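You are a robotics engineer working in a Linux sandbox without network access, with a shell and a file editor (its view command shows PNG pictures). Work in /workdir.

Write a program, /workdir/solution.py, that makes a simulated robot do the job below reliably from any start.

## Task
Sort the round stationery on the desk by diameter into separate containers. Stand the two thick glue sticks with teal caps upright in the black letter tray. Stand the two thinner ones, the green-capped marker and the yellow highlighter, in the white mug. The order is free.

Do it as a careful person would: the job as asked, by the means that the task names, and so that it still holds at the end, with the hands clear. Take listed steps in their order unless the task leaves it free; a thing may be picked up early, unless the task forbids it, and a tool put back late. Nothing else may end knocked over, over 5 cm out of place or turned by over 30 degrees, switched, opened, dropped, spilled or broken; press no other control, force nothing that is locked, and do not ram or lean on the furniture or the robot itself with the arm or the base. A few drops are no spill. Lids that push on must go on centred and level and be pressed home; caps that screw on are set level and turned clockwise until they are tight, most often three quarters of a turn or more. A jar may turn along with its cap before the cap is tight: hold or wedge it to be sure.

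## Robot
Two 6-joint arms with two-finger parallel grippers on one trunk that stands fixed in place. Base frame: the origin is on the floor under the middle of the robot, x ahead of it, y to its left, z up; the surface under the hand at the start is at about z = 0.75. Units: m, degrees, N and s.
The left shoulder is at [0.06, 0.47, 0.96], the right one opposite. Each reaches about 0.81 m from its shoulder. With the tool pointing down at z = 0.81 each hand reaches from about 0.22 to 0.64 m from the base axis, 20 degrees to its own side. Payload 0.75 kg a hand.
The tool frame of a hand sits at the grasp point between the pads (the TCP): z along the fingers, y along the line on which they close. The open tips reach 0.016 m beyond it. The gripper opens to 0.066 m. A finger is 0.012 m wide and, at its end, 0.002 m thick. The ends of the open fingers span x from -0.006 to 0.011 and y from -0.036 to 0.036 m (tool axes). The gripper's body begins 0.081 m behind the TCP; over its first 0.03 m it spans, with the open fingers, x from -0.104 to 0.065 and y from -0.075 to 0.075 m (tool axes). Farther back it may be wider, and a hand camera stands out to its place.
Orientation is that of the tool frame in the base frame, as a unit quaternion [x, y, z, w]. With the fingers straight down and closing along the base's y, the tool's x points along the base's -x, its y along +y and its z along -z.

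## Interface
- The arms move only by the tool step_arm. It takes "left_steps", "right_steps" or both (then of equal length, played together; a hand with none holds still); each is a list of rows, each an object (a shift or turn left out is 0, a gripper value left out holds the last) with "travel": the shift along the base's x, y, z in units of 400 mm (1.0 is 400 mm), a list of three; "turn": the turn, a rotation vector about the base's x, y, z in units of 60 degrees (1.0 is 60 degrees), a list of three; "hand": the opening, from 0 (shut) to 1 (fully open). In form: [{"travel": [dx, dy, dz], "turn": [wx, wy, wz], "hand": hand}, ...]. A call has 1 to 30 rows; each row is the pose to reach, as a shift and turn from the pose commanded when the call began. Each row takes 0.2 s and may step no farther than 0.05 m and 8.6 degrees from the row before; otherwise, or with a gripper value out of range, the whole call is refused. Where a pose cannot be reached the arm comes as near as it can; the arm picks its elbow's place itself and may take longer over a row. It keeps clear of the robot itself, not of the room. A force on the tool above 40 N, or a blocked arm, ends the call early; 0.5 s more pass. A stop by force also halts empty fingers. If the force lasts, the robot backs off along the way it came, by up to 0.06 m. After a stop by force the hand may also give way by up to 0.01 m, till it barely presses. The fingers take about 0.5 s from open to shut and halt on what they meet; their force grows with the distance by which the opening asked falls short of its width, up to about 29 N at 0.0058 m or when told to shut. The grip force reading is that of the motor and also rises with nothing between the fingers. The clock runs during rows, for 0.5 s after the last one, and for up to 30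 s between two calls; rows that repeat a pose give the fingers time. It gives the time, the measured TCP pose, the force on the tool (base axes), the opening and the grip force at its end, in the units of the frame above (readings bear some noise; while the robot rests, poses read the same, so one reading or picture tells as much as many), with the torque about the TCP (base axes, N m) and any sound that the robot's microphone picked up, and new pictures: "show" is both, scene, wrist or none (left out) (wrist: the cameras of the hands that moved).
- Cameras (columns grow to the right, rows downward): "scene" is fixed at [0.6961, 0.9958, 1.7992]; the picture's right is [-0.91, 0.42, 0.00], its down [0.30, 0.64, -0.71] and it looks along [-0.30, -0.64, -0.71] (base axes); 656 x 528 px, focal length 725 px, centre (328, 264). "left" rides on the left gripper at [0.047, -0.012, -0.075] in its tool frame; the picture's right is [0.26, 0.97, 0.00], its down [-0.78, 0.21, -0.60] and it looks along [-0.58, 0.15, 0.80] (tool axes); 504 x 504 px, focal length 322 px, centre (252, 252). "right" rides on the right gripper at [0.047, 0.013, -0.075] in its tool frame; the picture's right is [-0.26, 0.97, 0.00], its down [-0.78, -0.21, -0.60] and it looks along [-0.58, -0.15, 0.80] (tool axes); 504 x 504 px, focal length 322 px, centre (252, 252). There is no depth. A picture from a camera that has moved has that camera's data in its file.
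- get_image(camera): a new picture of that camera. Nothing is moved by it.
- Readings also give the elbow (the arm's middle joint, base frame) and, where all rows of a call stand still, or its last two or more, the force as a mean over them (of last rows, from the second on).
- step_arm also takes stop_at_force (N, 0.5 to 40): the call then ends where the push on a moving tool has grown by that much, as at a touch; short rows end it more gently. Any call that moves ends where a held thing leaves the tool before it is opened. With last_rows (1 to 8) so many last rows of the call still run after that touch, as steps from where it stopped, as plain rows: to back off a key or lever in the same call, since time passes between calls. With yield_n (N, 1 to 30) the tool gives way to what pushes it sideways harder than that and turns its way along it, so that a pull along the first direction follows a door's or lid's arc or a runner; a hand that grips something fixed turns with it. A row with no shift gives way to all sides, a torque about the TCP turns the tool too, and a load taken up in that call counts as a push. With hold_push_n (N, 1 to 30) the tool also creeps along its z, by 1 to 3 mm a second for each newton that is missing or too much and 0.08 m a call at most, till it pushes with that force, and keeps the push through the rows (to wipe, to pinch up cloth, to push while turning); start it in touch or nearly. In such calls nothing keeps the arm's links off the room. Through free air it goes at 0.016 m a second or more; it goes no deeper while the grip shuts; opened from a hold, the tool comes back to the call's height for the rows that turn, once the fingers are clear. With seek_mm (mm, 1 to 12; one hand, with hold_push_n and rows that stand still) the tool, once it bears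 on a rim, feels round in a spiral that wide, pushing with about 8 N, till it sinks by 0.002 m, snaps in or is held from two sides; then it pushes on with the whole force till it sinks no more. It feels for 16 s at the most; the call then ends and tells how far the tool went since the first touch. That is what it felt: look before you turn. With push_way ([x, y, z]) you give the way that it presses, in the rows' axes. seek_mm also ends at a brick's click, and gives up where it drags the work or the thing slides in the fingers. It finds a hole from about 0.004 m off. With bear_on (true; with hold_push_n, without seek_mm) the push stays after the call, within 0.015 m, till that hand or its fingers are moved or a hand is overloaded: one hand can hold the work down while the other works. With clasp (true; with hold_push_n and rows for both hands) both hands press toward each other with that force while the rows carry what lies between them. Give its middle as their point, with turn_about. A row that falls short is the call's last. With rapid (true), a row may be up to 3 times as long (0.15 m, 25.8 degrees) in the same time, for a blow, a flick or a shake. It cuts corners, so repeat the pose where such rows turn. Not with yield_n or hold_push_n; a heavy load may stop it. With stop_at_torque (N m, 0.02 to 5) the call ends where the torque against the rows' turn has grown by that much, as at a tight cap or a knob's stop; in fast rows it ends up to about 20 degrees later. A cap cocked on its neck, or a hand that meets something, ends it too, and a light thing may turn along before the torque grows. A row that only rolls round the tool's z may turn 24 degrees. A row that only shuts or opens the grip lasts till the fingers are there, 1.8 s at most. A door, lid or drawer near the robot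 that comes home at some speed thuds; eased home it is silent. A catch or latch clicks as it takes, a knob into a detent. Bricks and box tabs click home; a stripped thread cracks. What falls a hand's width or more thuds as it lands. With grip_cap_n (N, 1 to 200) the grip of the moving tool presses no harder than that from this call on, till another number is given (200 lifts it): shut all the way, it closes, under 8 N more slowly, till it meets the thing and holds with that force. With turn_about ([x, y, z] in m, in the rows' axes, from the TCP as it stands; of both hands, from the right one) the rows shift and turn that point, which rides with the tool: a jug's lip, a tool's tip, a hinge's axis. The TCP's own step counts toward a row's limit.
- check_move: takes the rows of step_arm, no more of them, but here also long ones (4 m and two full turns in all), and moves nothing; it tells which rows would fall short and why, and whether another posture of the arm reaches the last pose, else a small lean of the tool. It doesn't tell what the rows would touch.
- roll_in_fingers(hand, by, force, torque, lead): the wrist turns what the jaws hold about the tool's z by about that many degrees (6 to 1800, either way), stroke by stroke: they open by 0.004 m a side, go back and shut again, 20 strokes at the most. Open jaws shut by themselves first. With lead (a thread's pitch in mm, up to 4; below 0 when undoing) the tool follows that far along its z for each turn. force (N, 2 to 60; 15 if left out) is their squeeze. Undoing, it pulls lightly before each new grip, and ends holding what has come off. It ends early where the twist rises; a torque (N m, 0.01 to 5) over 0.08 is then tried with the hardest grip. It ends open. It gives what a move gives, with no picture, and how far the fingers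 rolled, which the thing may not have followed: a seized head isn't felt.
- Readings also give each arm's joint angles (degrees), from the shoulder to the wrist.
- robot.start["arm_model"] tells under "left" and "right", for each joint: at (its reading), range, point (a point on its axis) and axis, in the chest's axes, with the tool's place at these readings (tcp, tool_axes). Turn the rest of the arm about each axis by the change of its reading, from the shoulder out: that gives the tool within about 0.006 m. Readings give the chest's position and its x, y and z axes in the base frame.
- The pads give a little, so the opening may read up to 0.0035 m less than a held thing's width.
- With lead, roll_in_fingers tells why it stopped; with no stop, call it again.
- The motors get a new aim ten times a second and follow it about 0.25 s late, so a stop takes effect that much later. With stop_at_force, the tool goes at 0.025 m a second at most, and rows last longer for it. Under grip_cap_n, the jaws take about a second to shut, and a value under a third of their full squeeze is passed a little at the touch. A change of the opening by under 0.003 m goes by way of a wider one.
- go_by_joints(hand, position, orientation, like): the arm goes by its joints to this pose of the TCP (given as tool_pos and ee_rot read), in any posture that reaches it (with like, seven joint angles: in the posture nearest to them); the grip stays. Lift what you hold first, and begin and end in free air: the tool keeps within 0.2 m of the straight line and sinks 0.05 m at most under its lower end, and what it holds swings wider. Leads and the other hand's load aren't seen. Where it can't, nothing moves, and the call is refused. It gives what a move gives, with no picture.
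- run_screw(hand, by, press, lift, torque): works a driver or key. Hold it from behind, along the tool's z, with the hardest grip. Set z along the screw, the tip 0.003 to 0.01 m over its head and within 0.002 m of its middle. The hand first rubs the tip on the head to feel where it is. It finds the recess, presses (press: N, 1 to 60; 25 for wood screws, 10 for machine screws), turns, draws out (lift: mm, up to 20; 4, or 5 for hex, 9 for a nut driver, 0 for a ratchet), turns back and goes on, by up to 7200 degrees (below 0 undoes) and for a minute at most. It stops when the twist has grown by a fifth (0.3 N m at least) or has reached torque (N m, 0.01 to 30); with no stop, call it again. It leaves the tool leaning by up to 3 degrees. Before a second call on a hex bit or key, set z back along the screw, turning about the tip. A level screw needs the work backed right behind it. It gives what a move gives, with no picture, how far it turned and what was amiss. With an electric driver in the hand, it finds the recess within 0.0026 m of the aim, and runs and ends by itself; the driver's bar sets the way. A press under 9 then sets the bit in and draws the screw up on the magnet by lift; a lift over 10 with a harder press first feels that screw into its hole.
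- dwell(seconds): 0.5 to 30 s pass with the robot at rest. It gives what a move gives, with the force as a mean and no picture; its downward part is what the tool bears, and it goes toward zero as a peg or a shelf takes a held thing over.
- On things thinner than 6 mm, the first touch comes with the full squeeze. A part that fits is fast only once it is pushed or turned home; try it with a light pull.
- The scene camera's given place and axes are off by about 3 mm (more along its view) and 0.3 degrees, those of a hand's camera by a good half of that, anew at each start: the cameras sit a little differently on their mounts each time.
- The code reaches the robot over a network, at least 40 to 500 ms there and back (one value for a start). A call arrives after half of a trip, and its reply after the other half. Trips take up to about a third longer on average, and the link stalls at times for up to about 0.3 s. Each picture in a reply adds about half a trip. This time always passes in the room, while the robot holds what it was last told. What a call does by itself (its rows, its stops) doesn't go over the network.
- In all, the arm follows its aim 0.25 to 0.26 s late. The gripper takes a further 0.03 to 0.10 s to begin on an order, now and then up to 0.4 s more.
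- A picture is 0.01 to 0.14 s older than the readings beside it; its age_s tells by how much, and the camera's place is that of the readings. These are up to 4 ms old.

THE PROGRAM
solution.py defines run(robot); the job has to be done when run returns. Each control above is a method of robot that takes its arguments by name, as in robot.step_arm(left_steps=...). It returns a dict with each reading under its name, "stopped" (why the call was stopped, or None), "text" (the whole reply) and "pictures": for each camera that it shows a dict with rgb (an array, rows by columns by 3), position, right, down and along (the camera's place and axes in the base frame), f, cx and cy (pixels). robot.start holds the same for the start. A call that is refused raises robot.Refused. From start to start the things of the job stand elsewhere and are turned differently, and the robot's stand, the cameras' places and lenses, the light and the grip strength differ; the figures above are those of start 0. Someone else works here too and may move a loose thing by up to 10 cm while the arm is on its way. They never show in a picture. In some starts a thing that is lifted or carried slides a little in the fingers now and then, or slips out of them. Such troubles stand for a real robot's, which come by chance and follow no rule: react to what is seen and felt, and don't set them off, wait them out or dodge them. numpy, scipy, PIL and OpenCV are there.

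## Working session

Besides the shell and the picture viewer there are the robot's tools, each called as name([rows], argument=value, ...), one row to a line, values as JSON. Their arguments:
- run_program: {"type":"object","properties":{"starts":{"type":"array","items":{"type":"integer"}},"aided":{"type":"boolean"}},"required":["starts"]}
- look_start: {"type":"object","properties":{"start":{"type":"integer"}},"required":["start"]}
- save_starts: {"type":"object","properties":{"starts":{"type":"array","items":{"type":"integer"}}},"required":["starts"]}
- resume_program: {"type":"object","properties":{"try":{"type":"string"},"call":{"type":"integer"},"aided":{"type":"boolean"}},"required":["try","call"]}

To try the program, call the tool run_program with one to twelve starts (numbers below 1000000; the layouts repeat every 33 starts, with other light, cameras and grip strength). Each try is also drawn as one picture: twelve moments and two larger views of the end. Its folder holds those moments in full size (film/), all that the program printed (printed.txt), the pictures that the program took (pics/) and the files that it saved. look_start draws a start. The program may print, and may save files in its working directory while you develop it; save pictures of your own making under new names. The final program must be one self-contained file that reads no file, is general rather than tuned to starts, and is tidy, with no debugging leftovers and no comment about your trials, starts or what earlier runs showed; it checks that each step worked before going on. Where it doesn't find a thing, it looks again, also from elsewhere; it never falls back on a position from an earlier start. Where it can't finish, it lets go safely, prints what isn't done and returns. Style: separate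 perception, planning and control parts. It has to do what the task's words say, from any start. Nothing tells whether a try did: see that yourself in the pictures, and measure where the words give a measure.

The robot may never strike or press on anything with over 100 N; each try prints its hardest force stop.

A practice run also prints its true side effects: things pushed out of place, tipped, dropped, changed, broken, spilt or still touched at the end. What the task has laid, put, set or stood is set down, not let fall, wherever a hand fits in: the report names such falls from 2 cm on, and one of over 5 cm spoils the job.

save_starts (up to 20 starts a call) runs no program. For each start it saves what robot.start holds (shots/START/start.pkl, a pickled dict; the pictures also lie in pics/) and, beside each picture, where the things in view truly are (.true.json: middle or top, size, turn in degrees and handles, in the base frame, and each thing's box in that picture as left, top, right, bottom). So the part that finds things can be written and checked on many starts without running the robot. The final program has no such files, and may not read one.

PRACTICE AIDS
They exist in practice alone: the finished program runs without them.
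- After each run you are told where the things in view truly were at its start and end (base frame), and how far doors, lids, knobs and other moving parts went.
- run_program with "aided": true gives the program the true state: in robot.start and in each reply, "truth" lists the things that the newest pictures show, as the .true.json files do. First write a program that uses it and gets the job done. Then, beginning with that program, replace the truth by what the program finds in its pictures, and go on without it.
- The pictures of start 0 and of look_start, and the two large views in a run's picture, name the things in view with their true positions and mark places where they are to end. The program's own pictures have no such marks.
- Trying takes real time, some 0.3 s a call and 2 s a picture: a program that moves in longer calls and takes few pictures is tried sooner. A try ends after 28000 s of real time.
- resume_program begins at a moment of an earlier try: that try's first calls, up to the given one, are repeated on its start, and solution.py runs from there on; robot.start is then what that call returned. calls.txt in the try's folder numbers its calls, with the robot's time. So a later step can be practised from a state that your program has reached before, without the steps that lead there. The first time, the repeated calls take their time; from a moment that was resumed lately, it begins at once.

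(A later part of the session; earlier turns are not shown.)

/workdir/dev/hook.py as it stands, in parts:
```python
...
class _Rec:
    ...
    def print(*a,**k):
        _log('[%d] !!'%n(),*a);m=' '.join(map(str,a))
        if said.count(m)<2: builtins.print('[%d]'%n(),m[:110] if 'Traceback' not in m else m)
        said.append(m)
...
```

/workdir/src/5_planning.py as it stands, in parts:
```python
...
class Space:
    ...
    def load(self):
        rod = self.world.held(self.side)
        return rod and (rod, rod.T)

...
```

```bash
cd /workdir && cat src/5_planning.py
```

```text
# ---------------------------------------------------------------- planning

class Setback(Exception):
    """A step did not work out and has to be planned again."""


@dataclass
class Move:
    """A straight way in to a pose at which a rod is grasped or set down."""
    side: str
    rod: Thing
    anchor: Thing           # the thing to which the goal is fixed
    goal: np.ndarray        # in the anchor's frame: the tool's pose for a grasp, else the rod's
    posture: np.ndarray
    opening: float
    cost: float
    leeway: float           # by how much it may cut into the margins round other things
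    way_out: np.ndarray = None      # from the goal to the hover pose
    route: list = None              # postures that lead to the hover pose


class Space:
    """The room that one arm has, given all that is known."""

    MARGINS = {Rod: 0.003, Mug: 0.003, Tray: 0.005, Monitor: 0.009}
    PLATFORM = (-0.4, -0.63, 0), (0.175, 0.63, 0.833)
    POLE = (-0.4, -0.08, 0), (-0.1, 0.08, 2)
    HAND_HULL = np.array([(-0.015, 0, -0.105), (0, 0, -0.03), (0, 0, -0.18)]), np.array([0.11, 0.06, 0.06])

    def __init__(self, world, side, leeway=0.0, other_posture=None):
        self.world, self.side, self.leeway, self.chain = world, side, leeway, world.chains[side]
        chain, q = world.chains[other(side)], world.posture(other(side)) if other_posture is None else other_posture
        links = chain.link_balls(q)
        self.other_arm = (np.vstack([carry(chain.tool(q), self.HAND_HULL[0]), links[0]]),
                          np.r_[self.HAND_HULL[1], links[1]])
        self.obstacles = world.obstacles()
        tops = [T[2, 3] + abs(T[2, 2]) * thing.shape.length / 2 for thing, T in self.obstacles.items()
                if isinstance(thing.shape, Rod)]
        self.ceiling = max(tops + [DESK + 0.1]) + 0.02

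    def postures(self, T):
        return self.chain.postures(shifted(T, -self.world.shift(self.side)))

    def tool(self, q):
        return shifted(self.chain.tool(q), self.world.shift(self.side))

    def line(self, posture, A, B, count=None):
        """Postures that take the tool straight from A to B, starting near posture; None if there are none."""
        twist = twist_between(A, B)
        count = count or int(max(norm(twist[3:]) / 0.012, norm(twist[:3]) / (4 * DEG))) + 1
        options, possible = self.chain.postures(np.array([
            shifted(twisted(A, twist * k / count), -self.world.shift(self.side)) for k in range(count + 1)]), 0.01)
        wrist = abs(options[0] - posture).sum(1).argmin()
        smooth = abs(np.diff(options[:, wrist], axis=0)).max() < 14 * DEG
        return options[:, wrist] if smooth and possible[1:, wrist].all() else None

    def room(self, points, radii, without=None):
        """How far balls stay from all things, beyond the margins."""
        gaps = [thing.shape.distance(carry(inv(T), points)) - self.MARGINS[type(thing.shape)]
                for thing, T in self.obstacles.items() if thing is not without]
        return np.min(gaps + [np.ones(points.shape[:-1])], 0) - radii + self.leeway

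    def gap(self, q, opening, load=None, without=None, aloft=False):
        """For each posture: the least room that the arm, and its load (rod, pose in the hand), have."""
        middles, radii = self.chain.balls(q, opening)
        middles, is_tip = middles + self.world.shift(self.side), radii < 0.0135
        is_tip[2 * sum(len(xs) for xs, *_ in Chain.FINGER):] = False
        radii = radii + np.where(is_tip, 0, 0.003)
        radii[-10:] += 0.006
        height = middles[..., 2] - radii - (self.ceiling - 0.01 if aloft else DESK)
        robot = [box_distance(middles, *box) for box in (self.PLATFORM, self.POLE)]
        robot += [tube_distance(middles - chain.shoulder, -1, 0.1, -0.2, 0.04) for chain in self.world.chains.values()]
        robot.append((norm(middles[..., None, :] - self.other_arm[0], axis=-1) - self.other_arm[1]).min(-1) - 0.03)
        gaps = [self.room(middles, radii, without), (np.min(robot, 0) - radii - 0.004)[..., :-4],
                np.where(is_tip & (height > -0.002) & (not aloft), 1, height)]
        if load is not None:
            middles, radii = load[0].shape.balls()
            middles = carry(self.tool(q) @ load[1], middles)
            gaps.append(self.room(middles, radii, load[0]) + (0 if aloft else 0.003))
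            gaps += [middles[..., 2] - radii - self.ceiling + 0.01] if aloft else []
        return np.min([gap.min(-1) for gap in gaps], 0)

    def load(self):
        rod = self.world.held(self.side)
        return rod and (rod, rod.T)

    def ways_out(self, T, opening, load, slanted=False):
        """Straight shifts that bring the hand, and its load, from T to above all loose things."""
        middles, radii = self.chain.hand_balls(opening)
        if load is not None:
            rod_middles, rod_radii = load[0].shape.balls()
            middles, radii = np.vstack([middles, carry(load[1], rod_middles)]), np.r_[radii, rod_radii]
        rise = max(self.ceiling + 0.012 - np.min(carry(T, middles)[:, 2] - radii), 0)
        ways = [-T[:3, 2], unit(UP - T[:3, 2]), UP] if load is None else [UP, unit(UP - T[:3, 2])]
        ways += [unit(UP + 0.8 * aside) for aside in heading(np.arange(0, 360, 45) * DEG)] if slanted else []
        return [way * rise / way[2] for way in ways if way[2] > 0.55]

    def way_out(self, posture, T, ways, *burden):
        """The first of the ways that has about as much room as any: its shift, its postures and its room."""
        lines = [(way, self.line(posture, T, shifted(T, way))) for way in ways]
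        found = [(way, line, self.gap(line[1:], *burden).min()) for way, line in lines if line is not None]
        enough = min(max([gap for *_, gap in found], default=0) - MM, 0.008)
        return next((entry for entry in found if entry[2] >= enough), (None, None, -1))

    def lowered(self, posture):
        """The lowest pose straight under the tool's at which neither the hand nor its load runs into anything."""
        (rod, H), T = self.load(), self.tool(posture)
        middles, radii = rod.shape.balls()
        while True:
            lower = shifted(T, -0.003 * UP)
            line, places = self.line(posture, T, lower), carry(lower @ H, middles)
            if (line is None or self.gap(line[1:], 2 * rod.shape.radius, (rod, H)).min() < -0.003
                    or np.min(places[:, 2] - radii) < self.world.level(places[0])):
                return T
            posture, T = line[-1], lower

    def route(self, start, goal, opening, load, rng):
        """Postures that lead from start to goal above all loose things; None if there are none.

        With a load, the wrist stays bent to the same side."""
        ends = np.array([start, goal])
        end_gaps = np.minimum(self.gap(ends, opening, load, aloft=True) - 2 * MM, 0.008)
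        front = min(self.tool(ends)[:, 0, 3].min(), 0.35) - (0.04 if load else 0.15)

        def is_free(q):
            nearness = np.maximum(1 - abs(q[:, None] - ends).max(-1) / (25 * DEG), 0)
            needed = (0.008 + nearness * (end_gaps - 0.008)).min(1)
            is_bent = (load is None) | (q[:, 4] * np.sign(start[4]) > min(abs(start[4]) - DEG, 10 * DEG))
            return (self.gap(q, opening, load, aloft=True) > needed) & (self.tool(q)[:, 0, 3] > front) & is_bent

        def is_open(a, b):
            return is_free(np.linspace(a, b, int(abs(b - a).max() / (2.5 * DEG)) + 3)[1:-1]).all()

        if is_open(start, goal):
            return [goal]
        noise = rng.normal(size=(900, 6)) * rng.uniform(0.2, 1.5, (900, 1)) * np.radians([15, 15, 18, 25, 25, 25])
        nodes = start + rng.uniform(-0.1, 1.1, (900, 1)).clip(0, 1) * (goal - start) + noise
        nodes = nodes[np.all((nodes > Chain.LIMITS[:, 0] + 0.1) & (nodes < Chain.LIMITS[:, 1] - 0.1), 1)]
        nodes = np.vstack([ends, nodes[is_free(nodes) & (abs(nodes[:, 4]) > 0.15)][:200]])
        lengths = norm((nodes[:, None] - nodes) * (2, 2, 2, 1, 1, 0.7), axis=-1) ** 1.2 + 0.4
        proven = set()
        for _ in range(250):
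            before, chain = dijkstra(lengths, indices=0, return_predecessors=True)[1], [1]
            while before[chain[0]] >= 0:
                chain.insert(0, before[chain[0]])
            if chain[0] != 0:
                return None
            for edge in zip(chain, chain[1:]):
                if edge not in proven and not is_open(*nodes[list(edge)]):
                    lengths[edge] = lengths[edge[::-1]] = np.inf
                    break
                proven.add(edge)
            else:
                return list(nodes[chain[1:]])
        return None


def awkwardness(q):
    """Cost of postures with a straight wrist, a stretched elbow or a joint near its end."""
    to_end = np.minimum(q - Chain.LIMITS[:, 0], Chain.LIMITS[:, 1] - q)
    return (np.maximum(1 - abs(q[..., 4]) / (40 * DEG), 0) ** 2 * 4 + np.maximum(1 - q[..., 2] / (70 * DEG), 0) * 2
            + np.sum(np.maximum(1 - to_end / (20 * DEG), 0) ** 2, -1))


def tightness(gap):
    """Cost of having little room."""
    return np.where(gap > 0, 0.012 / (np.maximum(gap, 0) + 0.004), np.inf)


class Planner:
    """Chooses grasps, places and views."""

    # Postures close to the robot: one out of the other arm's way, and two that look across the desk.
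    LOOKOUT = np.radians([35, -25, 95, 0, 82, 0])
    GLANCES = np.radians([[55, -25, 95, 0, 82, 0], [45, -25, 95, 20, 82, 0]])
    YAWS = np.arange(0, 360, 15) * DEG

    def __init__(self, world):
        self.world, self.rng = world, np.random.default_rng(1)
        self.shunned = []       # moves that did not work out

    def grips(self, rod, into):
        """Poses of the rod in the hand, each with its cost: held near an end, the rest pointing away from the hand."""
        shape, found = rod.shape, []
        for angle in np.arange(-90, 91, 7.5) * DEG:
            reach = (shape.radius - 0.0032 - 0.0025 * np.cos(angle)) / max(abs(np.sin(angle)), 0.01)
            between_pads = np.array([0.0025, 0, max(0.0135 - reach, 0.003)])
            for way in (1,) if into is self.world.tray else (1, -1):
                R = turn(1, np.pi * (way > 0) - angle)
                for from_end, dislike in ((0.006 + 0.13 * shape.length, 0), (0.012, 0.8), (0.4 * shape.length, 1.0)):
                    H = pose(R, between_pads - way * (shape.length / 2 - from_end) * R[:, 2])
                    found.append((H, dislike + 2.0 * (way < 0)))
        return found

    def spots_in_mug(self, shape):
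        """Poses with the foot on the mug's floor; those that lean toward the rim already have least far to tip."""
        mug = self.world.mug
        feet = np.vstack([np.zeros(3), 0.007 * heading(self.YAWS[::4]), 0.014 * heading(self.YAWS[::2]),
                          0.02 * heading(self.YAWS[1::2])])
        leans = np.radians([-16, -10, -5, 0, 5, 10, 16])
        yaw, lean, foot = (a.ravel() for a in np.meshgrid(self.YAWS, leans, range(len(feet))))
        R, feet = turn(2, yaw) @ turn(1, lean), feet[foot]
        floor = mug.shape.floor + 0.6 * shape.radius * abs(np.sin(lean)) - 0.5 * MM
        foot_off, top_off = norm(feet, axis=1), norm((feet + 0.07 * R[..., 2])[:, :2], axis=1)
        costs = np.interp(foot_off, (0, 0.014, 0.02), (0.8, 0, 0.6)) + 100 * np.maximum(0.018 - top_off, 0)
        return (mug.T @ pose(R, feet + floor[:, None] * UP + R[..., 2] * shape.length / 2),
                costs + 0.7 * (abs(lean) < 9 * DEG))

    def spots_on_level(self, shape, tray):
        """Poses upright near the middle of the tray or, without one, anyhow on the desk between the arms."""
        rests = [pose(turn(2, yaw), shape.length / 2 * UP) for yaw in self.YAWS] if shape.can_stand else []
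        if tray:
            grid = np.mgrid[-0.06:0.061:0.03, -0.105:0.106:0.035, 0:1].reshape(3, -1).T
            places, costs = carry(tray.T, grid + (tray.shape.floor - MM) * UP), 8 * norm(grid, axis=1)
        else:
            places = np.mgrid[0.36:0.53:0.04, -0.2:0.21:0.04, DESK:1:1].reshape(3, -1).T
            places = places[[self.world.level(place) == DESK for place in places]]
            costs = 5 * norm(places[:, :2] - (0.42, 0), axis=1)
            rests += [pose(lying(yaw) @ turn(2, roll), shape.radius * UP)
                      for yaw in self.YAWS[::2] for roll in (0, np.pi)]
        poses = np.array([shifted(rest, place) for place in places for rest in rests])
        return poses, np.repeat(costs, len(rests)) + 3 * (poses[:, 2, 2] < 0.5) * shape.can_stand

    def spots(self, rod, into, leeway):
        """Free poses in which the rod may be set down in a container or on the desk (None), with their costs."""
        is_mug = into is self.world.mug
        poses, costs = self.spots_in_mug(rod.shape) if is_mug else self.spots_on_level(rod.shape, into)
        middles, radii = rod.shape.balls()
        room = Space(self.world, "left", leeway).room(carry(poses, middles[1:]), radii[1:], rod).min(1)
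        costs = costs + (0.6 * tightness(room) if is_mug else tightness(room) + 3 * np.maximum(1 - room / 0.06, 0))
        best = np.argsort(costs)[:min(np.isfinite(costs).sum(), 900)]
        return poses[best], costs[best]

    def ranked(self, space, tools, costs, start, *burden, keep_wrist=False):
        """The tool poses that the arm can take, the best first: (cost, index, posture)."""
        options, possible = space.postures(tools)
        bend = options[..., 4] * np.sign(start[4]) if keep_wrist else abs(options[..., 4])
        index, wrist = np.nonzero(possible & (bend > 12 * DEG) & np.isfinite(costs)[:, None])
        q = options[index, wrist]
        if not len(q):
            return []
        costs = costs[index] + awkwardness(q) + tightness(space.gap(q, *burden))
        costs += 0.12 * norm(q - start, axis=1) + self.rng.uniform(0, 0.05, len(q))
        for move in self.shunned:
            likeness = np.sum(tools[index, :3, :3] * space.tool(move.posture)[:3, :3], (1, 2))
            costs += (move.side == space.side) * (likeness > 2.85)
        return [(costs[k], index[k], q[k]) for k in np.argsort(costs) if np.isfinite(costs[k])]

    def settings(self, space, rod, H, into, spots, start):
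        """Ways to set down a rod that is held as H, the best first."""
        poses, costs = spots
        if into is self.world.mug and H[:3, 2] @ H[:3, 3] > 0:
            poses = poses @ pose(turn(1, np.pi))
        tools, shut = poses @ inv(H), 2 * rod.shape.radius
        opening = shut + (0.01 if into is self.world.mug else 0.02)
        for cost, k, q in self.ranked(space, tools, costs, start, opening, None, rod, keep_wrist=True)[:25]:
            up = space.ways_out(tools[k], shut, (rod, H))[0]
            ways = [up] + [poses[k][:3, 2] * up[2] / poses[k][2, 2]] * (into is self.world.mug)
            way, line, gap = space.way_out(q, tools[k], ways, shut, (rod, H), rod)
            if gap > 0 and space.gap(line[-1:], shut, (rod, H), rod, True)[0] > 0 and space.way_out(
                    q, tools[k], space.ways_out(tools[k], opening, None), opening, None, rod)[2] > 0:
                anchor = into or self.world.monitor
                goal = inv(anchor.T) @ poses[k]
                yield Move(space.side, rod, anchor, goal, line[-1], opening, cost, space.leeway, way)

    def plan_setting(self, side, into, leeway):
        """The best move that sets what a hand holds down there; None if there is none."""
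        rod, space, start = self.world.held(side), Space(self.world, side, leeway), self.world.posture(side)
        for move in self.settings(space, rod, rod.T, into, self.spots(rod, into, leeway), start):
            move.route = space.route(start, move.posture, 2 * rod.shape.radius, space.load(), self.rng)
            if move.route:
                return move
        return None

    def graspings(self, space, rod, grips):
        """Grasps that an arm can take, the best first: (cost, posture, tool pose, opening, grip number)."""
        axis = rod.T[:3, 2]
        is_flat = abs(axis[2]) < 0.7
        level = unit(np.cross(UP, axis)) if is_flat else unit(np.cross(axis, (1, 0, 0)))
        T = pose(np.array([np.cross(level, axis), level, axis]).T, rod.T[:3, 3])
        rolls = np.radians([0, 12, -12, 22, -22, 180, 192, 168, 202, 158] if is_flat else np.arange(0, 360, 15))
        tools = (T @ pose(turn(2, rolls)) @ inv(np.array([H for H, _ in grips]))[:, None]).reshape(-1, 4, 4)
        tilts = np.arccos(np.clip(-tools[:, 2, 2], -1, 1)) * -np.sign(tools[:, 2, 0])
        costs = np.repeat([cost for _, cost in grips], len(rolls)) + 0.8 * (tilts - 20 * DEG) ** 2
        found = []
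        for spare, dislike in ((0.022, 0), (0.011, 1.2), (0.006, 2.4))[:2 + (space.leeway > 0)]:
            opening = 2 * rod.shape.radius + spare
            middles, radii = space.chain.hand_balls(opening)
            sunk = self.world.level(T[:3, 3]) + 0.6 * MM - np.min(carry(tools, middles[:4])[..., 2] - radii[:4], 1)
            back = np.maximum(sunk, 0) / np.maximum(-tools[:, 2, 2], 0.1)
            raised = shifted(tools, -back[:, None] * tools[:, :3, 2])
            ranked = self.ranked(space, raised, np.where(back < 0.004, costs + 600 * back + dislike, np.inf),
                                 self.world.posture(space.side), opening, None, rod)
            found += [(cost, q, raised[k], opening, k // len(rolls)) for cost, k, q in ranked]
        return sorted(found, key=lambda entry: entry[0])

    def plan_grasp(self, rod, into, leeway):
        """The best grasp from which the rod can be set down there; the other arm is taken to be at its lookout."""
        grips, spots, moves, onward = self.grips(rod, into), self.spots(rod, into, leeway), [], {}
        for side in SIDES:
            space = Space(self.world, side, leeway, self.LOOKOUT)
            for cost, q, tool, opening, grip in self.graspings(space, rod, grips)[:400]:
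                if len(moves) > 3 and cost + min(onward.values()) > sorted(m.cost for m in moves)[3]:
                    break
                load = rod, grips[grip][0]
                key = side, grip, q[4] > 0
                if key not in onward:
                    setting = next(self.settings(space, *load, into, spots, q), None)
                    onward[key] = setting.cost if setting else np.inf
                if onward[key] == np.inf:
                    continue
                way, line, gap = space.way_out(q, tool, space.ways_out(tool, opening, None), opening, None, rod)
                shut = 2 * rod.shape.radius
                if gap > 0 and space.gap(line[-1:], opening, None, rod, True)[0] > 0 and space.way_out(
                        q, tool, space.ways_out(tool, shut, load, True), shut, load, rod)[2] > -2 * MM:
                    total = cost + onward[key] + 0.5 * tightness(gap) + awkwardness(line).max()
                    moves.append(Move(side, rod, rod, inv(rod.T) @ tool, line[-1], opening, total, leeway, way))
        for move in sorted(moves, key=lambda move: move.cost)[:12]:
            space = Space(self.world, move.side, leeway, self.LOOKOUT)
            move.route = space.route(self.world.posture(move.side), move.posture, FULL_OPENING, None, self.rng)
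            if move.route:
                return move
        return None

    def plan_view(self, side, point, tried):
        """A route to a posture from which the hand's camera has a clear view of a point, unlike the eyes tried."""
        world, space = self.world, Space(self.world, side)
        yaw, tilt, roll, away = (a.ravel() for a in np.meshgrid(
            np.arange(0, 360, 20) * DEG, np.radians([0, 20, 40]), (0, np.pi), (0.26, 0.36)))
        R = turn(2, yaw) @ turn(1, np.pi - tilt) @ turn(2, roll)
        eyes = point - away[:, None] * (R @ unit(np.array([-0.2, 0, 1])))
        tools = pose(R, eyes - R @ world.cameras[side].T[:3, 3])
        sights = point + np.linspace(0.25, 1, 25)[:, None] * (eyes - point)[:, None]
        blocked = np.minimum(world.distance(sights), (norm(sights[..., None, :] - space.other_arm[0], axis=-1)
                                                      - space.other_arm[1]).min(-1) + 0.04).min(1) < 0.005
        costs = 4.0 * blocked + sum(3 * np.exp(-norm(eyes - eye, axis=1) / 0.1) for eye in tried)
        for _, k, q in self.ranked(space, tools, costs, world.posture(side), FULL_OPENING, None, None, True)[:5]:
            route = space.route(world.posture(side), q, FULL_OPENING, None, self.rng)
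            if route:
                return route, eyes[k]
        return None, None
```

```bash
cd /workdir && cat > solution.py <<'E'
def run(robot):
    s = robot.start
    print(s.get("stopped"), s["time"], *[(k, s[k]) for k in s if k.endswith(("contact_force", "width"))])
E
```

```text
(no output)
```

resume_program(try="017_start101", call=71)

```text
start 101: the program ran to its end; ended at 172 s after 0 calls; force stops 1, the hardest at 40 N; side effects: highlighter is still touched; picture: runs/019_start101/film.png
truly, at the start (base frame, m): glue stick middle [0.3, 0.028, 0.798], turned -166.0 degrees; tray top [0.344, 0.312, 0.754], turned -9.0 degrees; glue stick middle [0.41, 0.002, 0.798], turned -115.0 degrees; marker pen middle [0.251, -0.028, 0.759], turned 99.0 degrees; mug middle [0.302, -0.177, 0.797], turned -100.0 degrees; highlighter middle [0.249, -0.342, 0.758], turned -106.0 degrees; right monitor power key middle [0.549, -0.217, 0.866], slid to -0.0 (shut 0.0, open 0.002); right monitor brighter key middle [0.575, -0.218, 0.867], slid to -0.0 (shut 0.0, open 0.002); right monitor dimmer key middle [0.597, -0.219, 0.868], slid to -0.0 (shut 0.0, open 0.002); letter tray middle [0.344, 0.312, 0.782], turned -9.0 degrees
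truly, at the end (base frame, m): glue stick middle [0.347, 0.312, 0.802], turned -106.0 degrees; tray top [0.345, 0.311, 0.754], turned -9.0 degrees; glue stick middle [0.307, 0.244, 0.802], turned -71.0 degrees; marker pen middle [0.251, -0.028, 0.759], turned 99.0 degrees; mug middle [0.302, -0.177, 0.797], turned -100.0 degrees; highlighter middle [0.25, -0.342, 0.759], turned -106.0 degrees; right monitor power key middle [0.549, -0.217, 0.866], slid to -0.0 (shut 0.0, open 0.002); right monitor brighter key middle [0.575, -0.218, 0.867], slid to -0.0 (shut 0.0, open 0.002); right monitor dimmer key middle [0.597, -0.219, 0.868], slid to -0.0 (shut 0.0, open 0.002); letter tray middle [0.345, 0.311, 0.782], turned -9.0 degrees
truly, parts that move: right monitor power key slides from 0 (shut) to 2 (open) mm: -0 at the start, -0 to -0 on the way, -0 at the end; right monitor brighter key slides from 0 (shut) to 2 (open) mm: -0 at the start, -0 to -0 on the way, -0 at the end; right monitor dimmer key slides from 0 (shut) to 2 (open) mm: -0 at the start, -0 to -0 on the way, -0 at the end; right monitor screen turns from 0 (shut) to 12 (open) degrees: 1.6 at the start, 1.6 to 1.6 on the way, 1.6 at the end
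None 171.3 ('left_contact_force', [2.9, -3.6, 6.2]) ('left_width', 0.0659) ('right_contact_force', [-2.5, -2.4, -0.3]) ('right_width', 0.0146)
```

resume_program(try="017_start101", call=58)

```text
start 101: the program ran to its end; ended at 142 s after 0 calls; force stops 0; side effects: none; picture: runs/020_start101/film.png
truly, at the start (base frame, m): glue stick middle [0.3, 0.028, 0.798], turned -166.0 degrees; tray top [0.344, 0.312, 0.754], turned -9.0 degrees; glue stick middle [0.41, 0.002, 0.798], turned -115.0 degrees; marker pen middle [0.251, -0.028, 0.759], turned 99.0 degrees; mug middle [0.302, -0.177, 0.797], turned -100.0 degrees; highlighter middle [0.249, -0.342, 0.758], turned -106.0 degrees; right monitor power key middle [0.549, -0.217, 0.866], slid to -0.0 (shut 0.0, open 0.002); right monitor brighter key middle [0.575, -0.218, 0.867], slid to -0.0 (shut 0.0, open 0.002); right monitor dimmer key middle [0.597, -0.219, 0.868], slid to -0.0 (shut 0.0, open 0.002); letter tray middle [0.344, 0.312, 0.782], turned -9.0 degrees
truly, at the end (base frame, m): glue stick middle [0.347, 0.312, 0.802], turned -106.0 degrees; tray top [0.345, 0.311, 0.754], turned -9.0 degrees; glue stick middle [0.307, 0.244, 0.802], turned -71.0 degrees; marker pen middle [0.251, -0.028, 0.759], turned 99.0 degrees; mug middle [0.302, -0.177, 0.797], turned -100.0 degrees; highlighter middle [0.249, -0.342, 0.758], turned -106.0 degrees; letter tray middle [0.345, 0.311, 0.782], turned -9.0 degrees; right monitor power key middle [0.549, -0.217, 0.866], slid to -0.0 (shut 0.0, open 0.002); right monitor brighter key middle [0.575, -0.218, 0.867], slid to -0.0 (shut 0.0, open 0.002); right monitor dimmer key middle [0.597, -0.219, 0.868], slid to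 -0.0 (shut 0.0, open 0.002); sheet of paper middle [0.73, 0.235, 0.751], its own corners [[0.578, 0.335, 0.75], [0.585, 0.125, 0.75], [0.882, 0.135, 0.752], [0.875, 0.345, 0.751]], 100% lying open
truly, parts that move: right monitor power key slides from 0 (shut) to 2 (open) mm: -0 at the start, -0 to -0 on the way, -0 at the end; right monitor brighter key slides from 0 (shut) to 2 (open) mm: -0 at the start, -0 to -0 on the way, -0 at the end; right monitor dimmer key slides from 0 (shut) to 2 (open) mm: -0 at the start, -0 to -0 on the way, -0 at the end; right monitor screen turns from 0 (shut) to 12 (open) degrees: 1.6 at the start, 1.6 to 1.6 on the way, 1.6 at the end
None 141.8 ('left_contact_force', [2.0, -0.2, 4.7]) ('left_width', 0.0444) ('right_contact_force', [0.7, -0.1, 0.5]) ('right_width', 0.0657)
```

resume_program(try="017_start101", call=70)

```text
start 101: the program ran to its end; ended at 170 s after 0 calls; force stops 1, the hardest at 40 N; side effects: highlighter is still touched; picture: runs/021_start101/film.png
truly, at the start (base frame, m): glue stick middle [0.3, 0.028, 0.798], turned -166.0 degrees; tray top [0.344, 0.312, 0.754], turned -9.0 degrees; glue stick middle [0.41, 0.002, 0.798], turned -115.0 degrees; marker pen middle [0.251, -0.028, 0.759], turned 99.0 degrees; mug middle [0.302, -0.177, 0.797], turned -100.0 degrees; highlighter middle [0.249, -0.342, 0.758], turned -106.0 degrees; right monitor power key middle [0.549, -0.217, 0.866], slid to -0.0 (shut 0.0, open 0.002); right monitor brighter key middle [0.575, -0.218, 0.867], slid to -0.0 (shut 0.0, open 0.002); right monitor dimmer key middle [0.597, -0.219, 0.868], slid to -0.0 (shut 0.0, open 0.002); letter tray middle [0.344, 0.312, 0.782], turned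 -9.0 degrees
truly, at the end (base frame, m): glue stick middle [0.347, 0.312, 0.802], turned -106.0 degrees; tray top [0.345, 0.311, 0.754], turned -9.0 degrees; glue stick middle [0.307, 0.244, 0.802], turned -71.0 degrees; marker pen middle [0.251, -0.028, 0.759], turned 99.0 degrees; mug middle [0.302, -0.177, 0.797], turned -100.0 degrees; highlighter middle [0.25, -0.342, 0.759], turned -106.0 degrees; right monitor power key middle [0.549, -0.217, 0.866], slid to -0.0 (shut 0.0, open 0.002); right monitor brighter key middle [0.575, -0.218, 0.867], slid to -0.0 (shut 0.0, open 0.002); right monitor dimmer key middle [0.597, -0.219, 0.868], slid to -0.0 (shut 0.0, open 0.002); letter tray middle [0.345, 0.311, 0.782], turned -9.0 degrees
truly, parts that move: right monitor power key slides from 0 (shut) to 2 (open) mm: -0 at the start, -0 to -0 on the way, -0 at the end; right monitor brighter key slides from 0 (shut) to 2 (open) mm: -0 at the start, -0 to -0 on the way, -0 at the end; right monitor dimmer key slides from 0 (shut) to 2 (open) mm: -0 at the start, -0 to -0 on the way, -0 at the end
stopped in row 3 (right hand): the force on the tool passed its limit at 40 N (the readings are from after the stop); the commanded pose is now the measured one 169.8 ('left_contact_force', [3.2, -3.9, 7.1]) ('left_width', 0.0659) ('right_contact_force', [0.9, 2.1, 5.1]) ('right_width', 0.0145)
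```

resume_program(try="017_start101", call=69)

```text
start 101: the program ran to its end; ended at 168 s after 0 calls; force stops 0; side effects: none; picture: runs/022_start101/film.png
truly, at the start (base frame, m): glue stick middle [0.3, 0.028, 0.798], turned -166.0 degrees; tray top [0.344, 0.312, 0.754], turned -9.0 degrees; glue stick middle [0.41, 0.002, 0.798], turned -115.0 degrees; marker pen middle [0.251, -0.028, 0.759], turned 99.0 degrees; mug middle [0.302, -0.177, 0.797], turned -100.0 degrees; highlighter middle [0.249, -0.342, 0.758], turned -106.0 degrees; right monitor power key middle [0.549, -0.217, 0.866], slid to -0.0 (shut 0.0, open 0.002); right monitor brighter key middle [0.575, -0.218, 0.867], slid to -0.0 (shut 0.0, open 0.002); right monitor dimmer key middle [0.597, -0.219, 0.868], slid to -0.0 (shut 0.0, open 0.002); letter tray middle [0.344, 0.312, 0.782], turned -9.0 degrees
truly, at the end (base frame, m): glue stick middle [0.347, 0.312, 0.802], turned -106.0 degrees; tray top [0.345, 0.311, 0.754], turned -9.0 degrees; glue stick middle [0.307, 0.244, 0.802], turned -71.0 degrees; marker pen middle [0.251, -0.028, 0.759], turned 99.0 degrees; mug middle [0.302, -0.177, 0.797], turned -100.0 degrees; highlighter middle [0.249, -0.342, 0.758], turned -106.0 degrees; right monitor power key middle [0.549, -0.217, 0.866], slid to -0.0 (shut 0.0, open 0.002); right monitor brighter key middle [0.575, -0.218, 0.867], slid to -0.0 (shut 0.0, open 0.002); right monitor dimmer key middle [0.597, -0.219, 0.868], slid to -0.0 (shut 0.0, open 0.002); letter tray middle [0.345, 0.311, 0.782], turned -9.0 degrees
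truly, parts that move: right monitor power key slides from 0 (shut) to 2 (open) mm: -0 at the start, -0 to -0 on the way, -0 at the end; right monitor brighter key slides from 0 (shut) to 2 (open) mm: -0 at the start, -0 to -0 on the way, -0 at the end; right monitor dimmer key slides from 0 (shut) to 2 (open) mm: -0 at the start, -0 to -0 on the way, -0 at the end
None 167.6 ('left_contact_force', [4.0, -3.3, 0.0]) ('left_width', 0.0659) ('right_contact_force', [-1.7, 0.3, 20.7]) ('right_width', 0.0384)
```

resume_program(try="017_start106", call=110)

```text
start 106: the program ran to its end; ended at 269 s after 0 calls; force stops 0; side effects: none; picture: runs/023_start106/film.png
truly, at the start (base frame, m): glue stick middle [0.37, 0.114, 0.798], turned 120.0 degrees; tray top [0.453, 0.383, 0.754], turned 180.0 degrees; glue stick middle [0.547, -0.058, 0.798], turned 71.0 degrees; marker pen middle [0.384, -0.165, 0.759], turned -99.0 degrees; mug middle [0.53, 0.045, 0.797], turned 107.0 degrees; highlighter middle [0.338, -0.357, 0.758], turned -141.0 degrees; right monitor power key middle [0.599, -0.217, 0.866], slid to -0.0 (shut 0.0, open 0.002); right monitor brighter key middle [0.625, -0.218, 0.867], slid to -0.0 (shut 0.0, open 0.002); right monitor dimmer key middle [0.647, -0.219, 0.868], slid to -0.0 (shut 0.0, open 0.002); right monitor cord middle [0.647, -0.44, 0.796]; letter tray middle [0.453, 0.383, 0.782], turned 180.0 degrees
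truly, at the end (base frame, m): glue stick middle [0.482, 0.313, 0.802], turned -151.0 degrees; tray top [0.453, 0.383, 0.754], turned 180.0 degrees; glue stick middle [0.451, 0.384, 0.802], turned -165.0 degrees; marker pen middle [0.384, -0.165, 0.759], turned -99.0 degrees; mug middle [0.53, 0.045, 0.797], turned 107.0 degrees; highlighter middle [0.544, 0.037, 0.815], turned -114.0 degrees; right monitor power key middle [0.599, -0.217, 0.866], slid to -0.0 (shut 0.0, open 0.002); right monitor brighter key middle [0.625, -0.218, 0.867], slid to -0.0 (shut 0.0, open 0.002); right monitor dimmer key middle [0.647, -0.219, 0.868], slid to -0.0 (shut 0.0, open 0.002); right mouse cord middle [0.77, -0.264, 0.763]
truly, parts that move: right monitor power key slides from 0 (shut) to 2 (open) mm: -0 at the start, -0 to -0 on the way, -0 at the end; right monitor brighter key slides from 0 (shut) to 2 (open) mm: -0 at the start, -0 to -0 on the way, -0 at the end; right monitor dimmer key slides from 0 (shut) to 2 (open) mm: -0 at the start, -0 to -0 on the way, -0 at the end; right monitor screen turns from 0 (shut) to 12 (open) degrees: 1.6 at the start, 1.6 to 1.6 on the way, 1.6 at the end; folder cover turns from 0 (shut) to 180 (open) degrees: 180 at the start, 180 to 180 on the way, 180 at the end
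None 269.1 ('left_contact_force', [1.5, -1.2, 0.1]) ('left_width', 0.066) ('right_contact_force', [8.1, -4.6, 16.0]) ('right_width', 0.0391)
```

```bash
cd /workdir && for i in $(seq 100 111); do echo "$i: $(cat runs/017_start$i/printed.txt | tr '\n' '|')  calls $(wc -l < runs/017_start$i/calls.txt)"; done; python3 - <<'E'
import json,glob,numpy as np
d='runs/017_start106'
for f in sorted(glob.glob(d+'/pics/*_left.json')):
    k=f.split('/')[-1][:3]
    p=[np.array(json.load(open(f.replace('left',s)))['position'])*1000 for s in('left','right')]
    print(k,p[0].round(),p[1].round())
E
```

```text
100: Done: the glue sticks stand in the letter tray and the pens in the mug.|  calls 111
101: Done: the glue sticks stand in the letter tray and the pens in the mug.|  calls 119
102: Done: the glue sticks stand in the letter tray and the pens in the mug.|  calls 109
103: Done: the glue sticks stand in the letter tray and the pens in the mug.|  calls 110
104: Done: the glue sticks stand in the letter tray and the pens in the mug.|  calls 105
105: the left arm was stopped in row 8 (left hand): the held thing left the tool; the commanded pose is now the measured one|the marker slipped out of the hand|the left arm was stopped in row 14 (left hand): the held thing left the tool; the commanded pose is now the measured one|the marker slipped out of the hand|Done: the glue sticks stand in the letter tray and the pens in the mug.|  calls 141
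106: Done: the glue sticks stand in the letter tray and the pens in the mug.|  calls 156
107: the right arm was stopped in row 12 (right hand): the held thing left the tool; the commanded pose is now the measured one|the marker slipped out of the hand|Done: the glue sticks stand in the letter tray and the pens in the mug.|  calls 127
108: the highlighter is not where it was|Done: the glue sticks stand in the letter tray and the pens in the mug.|  calls 122
109: Done: the glue sticks stand in the letter tray and the pens in the mug.|  calls 106
110: the marker is not where it was|Done: the glue sticks stand in the letter tray and the pens in the mug.|  calls 119
111: Done: the glue sticks stand in the letter tray and the pens in the mug.|  calls 113
000 [ 215.  112. 1152.] [ 324. -182. 1107.]
006 [ 237.  332. 1229.] [ 236. -330. 1229.]
012 [ 184.  272. 1224.] [ 182. -270. 1225.]
018 [ 238.  332. 1232.] [ 480. -158.  938.]
021 [ 238.  332. 1232.] [ 486. -143.  915.]
023 [ 238.  332. 1233.] [ 497. -124.  874.]
025 [ 238.  332. 1234.] [ 497. -123.  875.]
027 [ 238.  333. 1234.] [ 496. -122. 1000.]
029 [ 237.  333. 1234.] [ 396.  -72. 1007.]
032 [ 237.  333. 1235.] [397. -72. 901.]
034 [ 237.  333. 1235.] [399. -73. 876.]
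038 [ 237.  334. 1235.] [ 399. -112.  940.]
044 [329.  63. 951.] [ 233. -332. 1230.]
046 [339.  62. 925.] [ 233. -332. 1230.]
048 [350.  49. 885.] [ 234. -332. 1230.]
050 [352.  48. 885.] [ 234. -332. 1230.]
052 [ 352.   48. 1015.] [ 234. -332. 1230.]
055 [ 408.  327. 1018.] [ 234. -332. 1230.]
057 [410. 328. 913.] [ 234. -332. 1230.]
059 [409. 327. 888.] [ 234. -332. 1230.]
062 [390. 308. 956.] [ 234. -332. 1230.]
065 [274.  75. 954.] [ 234. -332. 1230.]
067 [285.  78. 928.] [ 234. -332. 1230.]
069 [301.  84. 885.] [ 234. -332. 1230.]
071 [301.  84. 884.] [ 234. -332. 1230.]
073 [ 302.   85. 1017.] [ 234. -332. 1230.]
075 [ 509.  246. 1018.] [ 234. -332. 1230.]
077 [512. 250. 913.] [ 234. -332. 1230.]
079 [511. 248. 888.] [ 234. -332. 1230.]
083 [516. 222. 953.] [ 234. -331. 1230.]
089 [ 239.  330. 1228.] [ 346. -339.  979.]
091 [ 239.  330. 1228.] [ 338. -344.  892.]
093 [ 239.  331. 1228.] [ 334. -346.  850.]
095 [ 238.  330. 1228.] [ 334. -347.  849.]
097 [ 238.  331. 1228.] [ 333. -348.  985.]
100 [ 238.  331. 1228.] [463.   2. 967.]
102 [ 238.  331. 1228.] [461.   2. 864.]
104 [ 238.  331. 1229.] [460.   0. 840.]
107 [ 238.  331. 1229.] [393. -19. 930.]
111 [ 237.  331. 1229.] [ 328. -447.  940.]
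114 [ 237.  332. 1229.] [ 351. -330.  819.]
117 [ 237.  332. 1229.] [ 358. -298.  788.]
120 [ 237.  332. 1229.] [ 356. -297.  789.]
122 [ 237.  332. 1228.] [ 365. -292.  956.]
125 [ 237.  332. 1228.] [ 526.  -30. 1100.]
129 [ 237.  332. 1228.] [526. -36. 976.]
132 [ 237.  332. 1228.] [526. -33. 957.]
135 [ 237.  332. 1228.] [ 496. -155. 1046.]
138 [ 237.  332. 1228.] [ 352. -408.  950.]
141 [ 237.  332. 1228.] [ 365. -323.  836.]
144 [ 237.  332. 1228.] [ 369. -295.  801.]
146 [ 237.  332. 1228.] [ 369. -293.  801.]
148 [ 237.  332. 1228.] [ 369. -291.  952.]
151 [ 237.  332. 1228.] [ 438.    0. 1085.]
154 [ 237.  332. 1228.] [459.   4. 970.]
157 [ 237.  332. 1228.] [463.   6. 949.]
160 [ 237.  332. 1228.] [ 406.  -11. 1045.]
164 [ 237.  332. 1228.] [ 232. -331. 1230.]
```

resume_program(try="017_start106", call=111)

```text
start 106: the program ran to its end; ended at 270 s after 0 calls; force stops 1, the hardest at 40 N; side effects: none; picture: runs/024_start106/film.png
truly, at the start (base frame, m): glue stick middle [0.37, 0.114, 0.798], turned 120.0 degrees; tray top [0.453, 0.383, 0.754], turned 180.0 degrees; glue stick middle [0.547, -0.058, 0.798], turned 71.0 degrees; marker pen middle [0.384, -0.165, 0.759], turned -99.0 degrees; mug middle [0.53, 0.045, 0.797], turned 107.0 degrees; highlighter middle [0.338, -0.357, 0.758], turned -141.0 degrees; right monitor power key middle [0.599, -0.217, 0.866], slid to -0.0 (shut 0.0, open 0.002); right monitor brighter key middle [0.625, -0.218, 0.867], slid to -0.0 (shut 0.0, open 0.002); right monitor dimmer key middle [0.647, -0.219, 0.868], slid to -0.0 (shut 0.0, open 0.002); right monitor cord middle [0.647, -0.44, 0.796]; letter tray middle [0.453, 0.383, 0.782], turned 180.0 degrees
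truly, at the end (base frame, m): glue stick middle [0.482, 0.313, 0.802], turned -151.0 degrees; tray top [0.453, 0.383, 0.754], turned 180.0 degrees; glue stick middle [0.451, 0.384, 0.802], turned -165.0 degrees; marker pen middle [0.384, -0.165, 0.759], turned -98.0 degrees; mug middle [0.53, 0.045, 0.797], turned 107.0 degrees; highlighter middle [0.544, 0.037, 0.815], turned -114.0 degrees; right monitor power key middle [0.599, -0.217, 0.866], slid to -0.0 (shut 0.0, open 0.002); right monitor brighter key middle [0.625, -0.218, 0.867], slid to -0.0 (shut 0.0, open 0.002); right monitor dimmer key middle [0.647, -0.219, 0.868], slid to -0.0 (shut 0.0, open 0.002); right mouse cord middle [0.77, -0.264, 0.763]
truly, parts that move: right monitor power key slides from 0 (shut) to 2 (open) mm: -0 at the start, -0 to -0 on the way, -0 at the end; right monitor brighter key slides from 0 (shut) to 2 (open) mm: -0 at the start, -0 to -0 on the way, -0 at the end; right monitor dimmer key slides from 0 (shut) to 2 (open) mm: -0 at the start, -0 to -0 on the way, -0 at the end
stopped in row 2 (right hand): the force on the tool passed its limit at 40 N (the readings are from after the stop); the commanded pose is now the measured one 270.1 ('left_contact_force', [3.5, -3.4, 6.9]) ('left_width', 0.066) ('right_contact_force', [-3.4, 0.3, 0.5]) ('right_width', 0.0195)
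```

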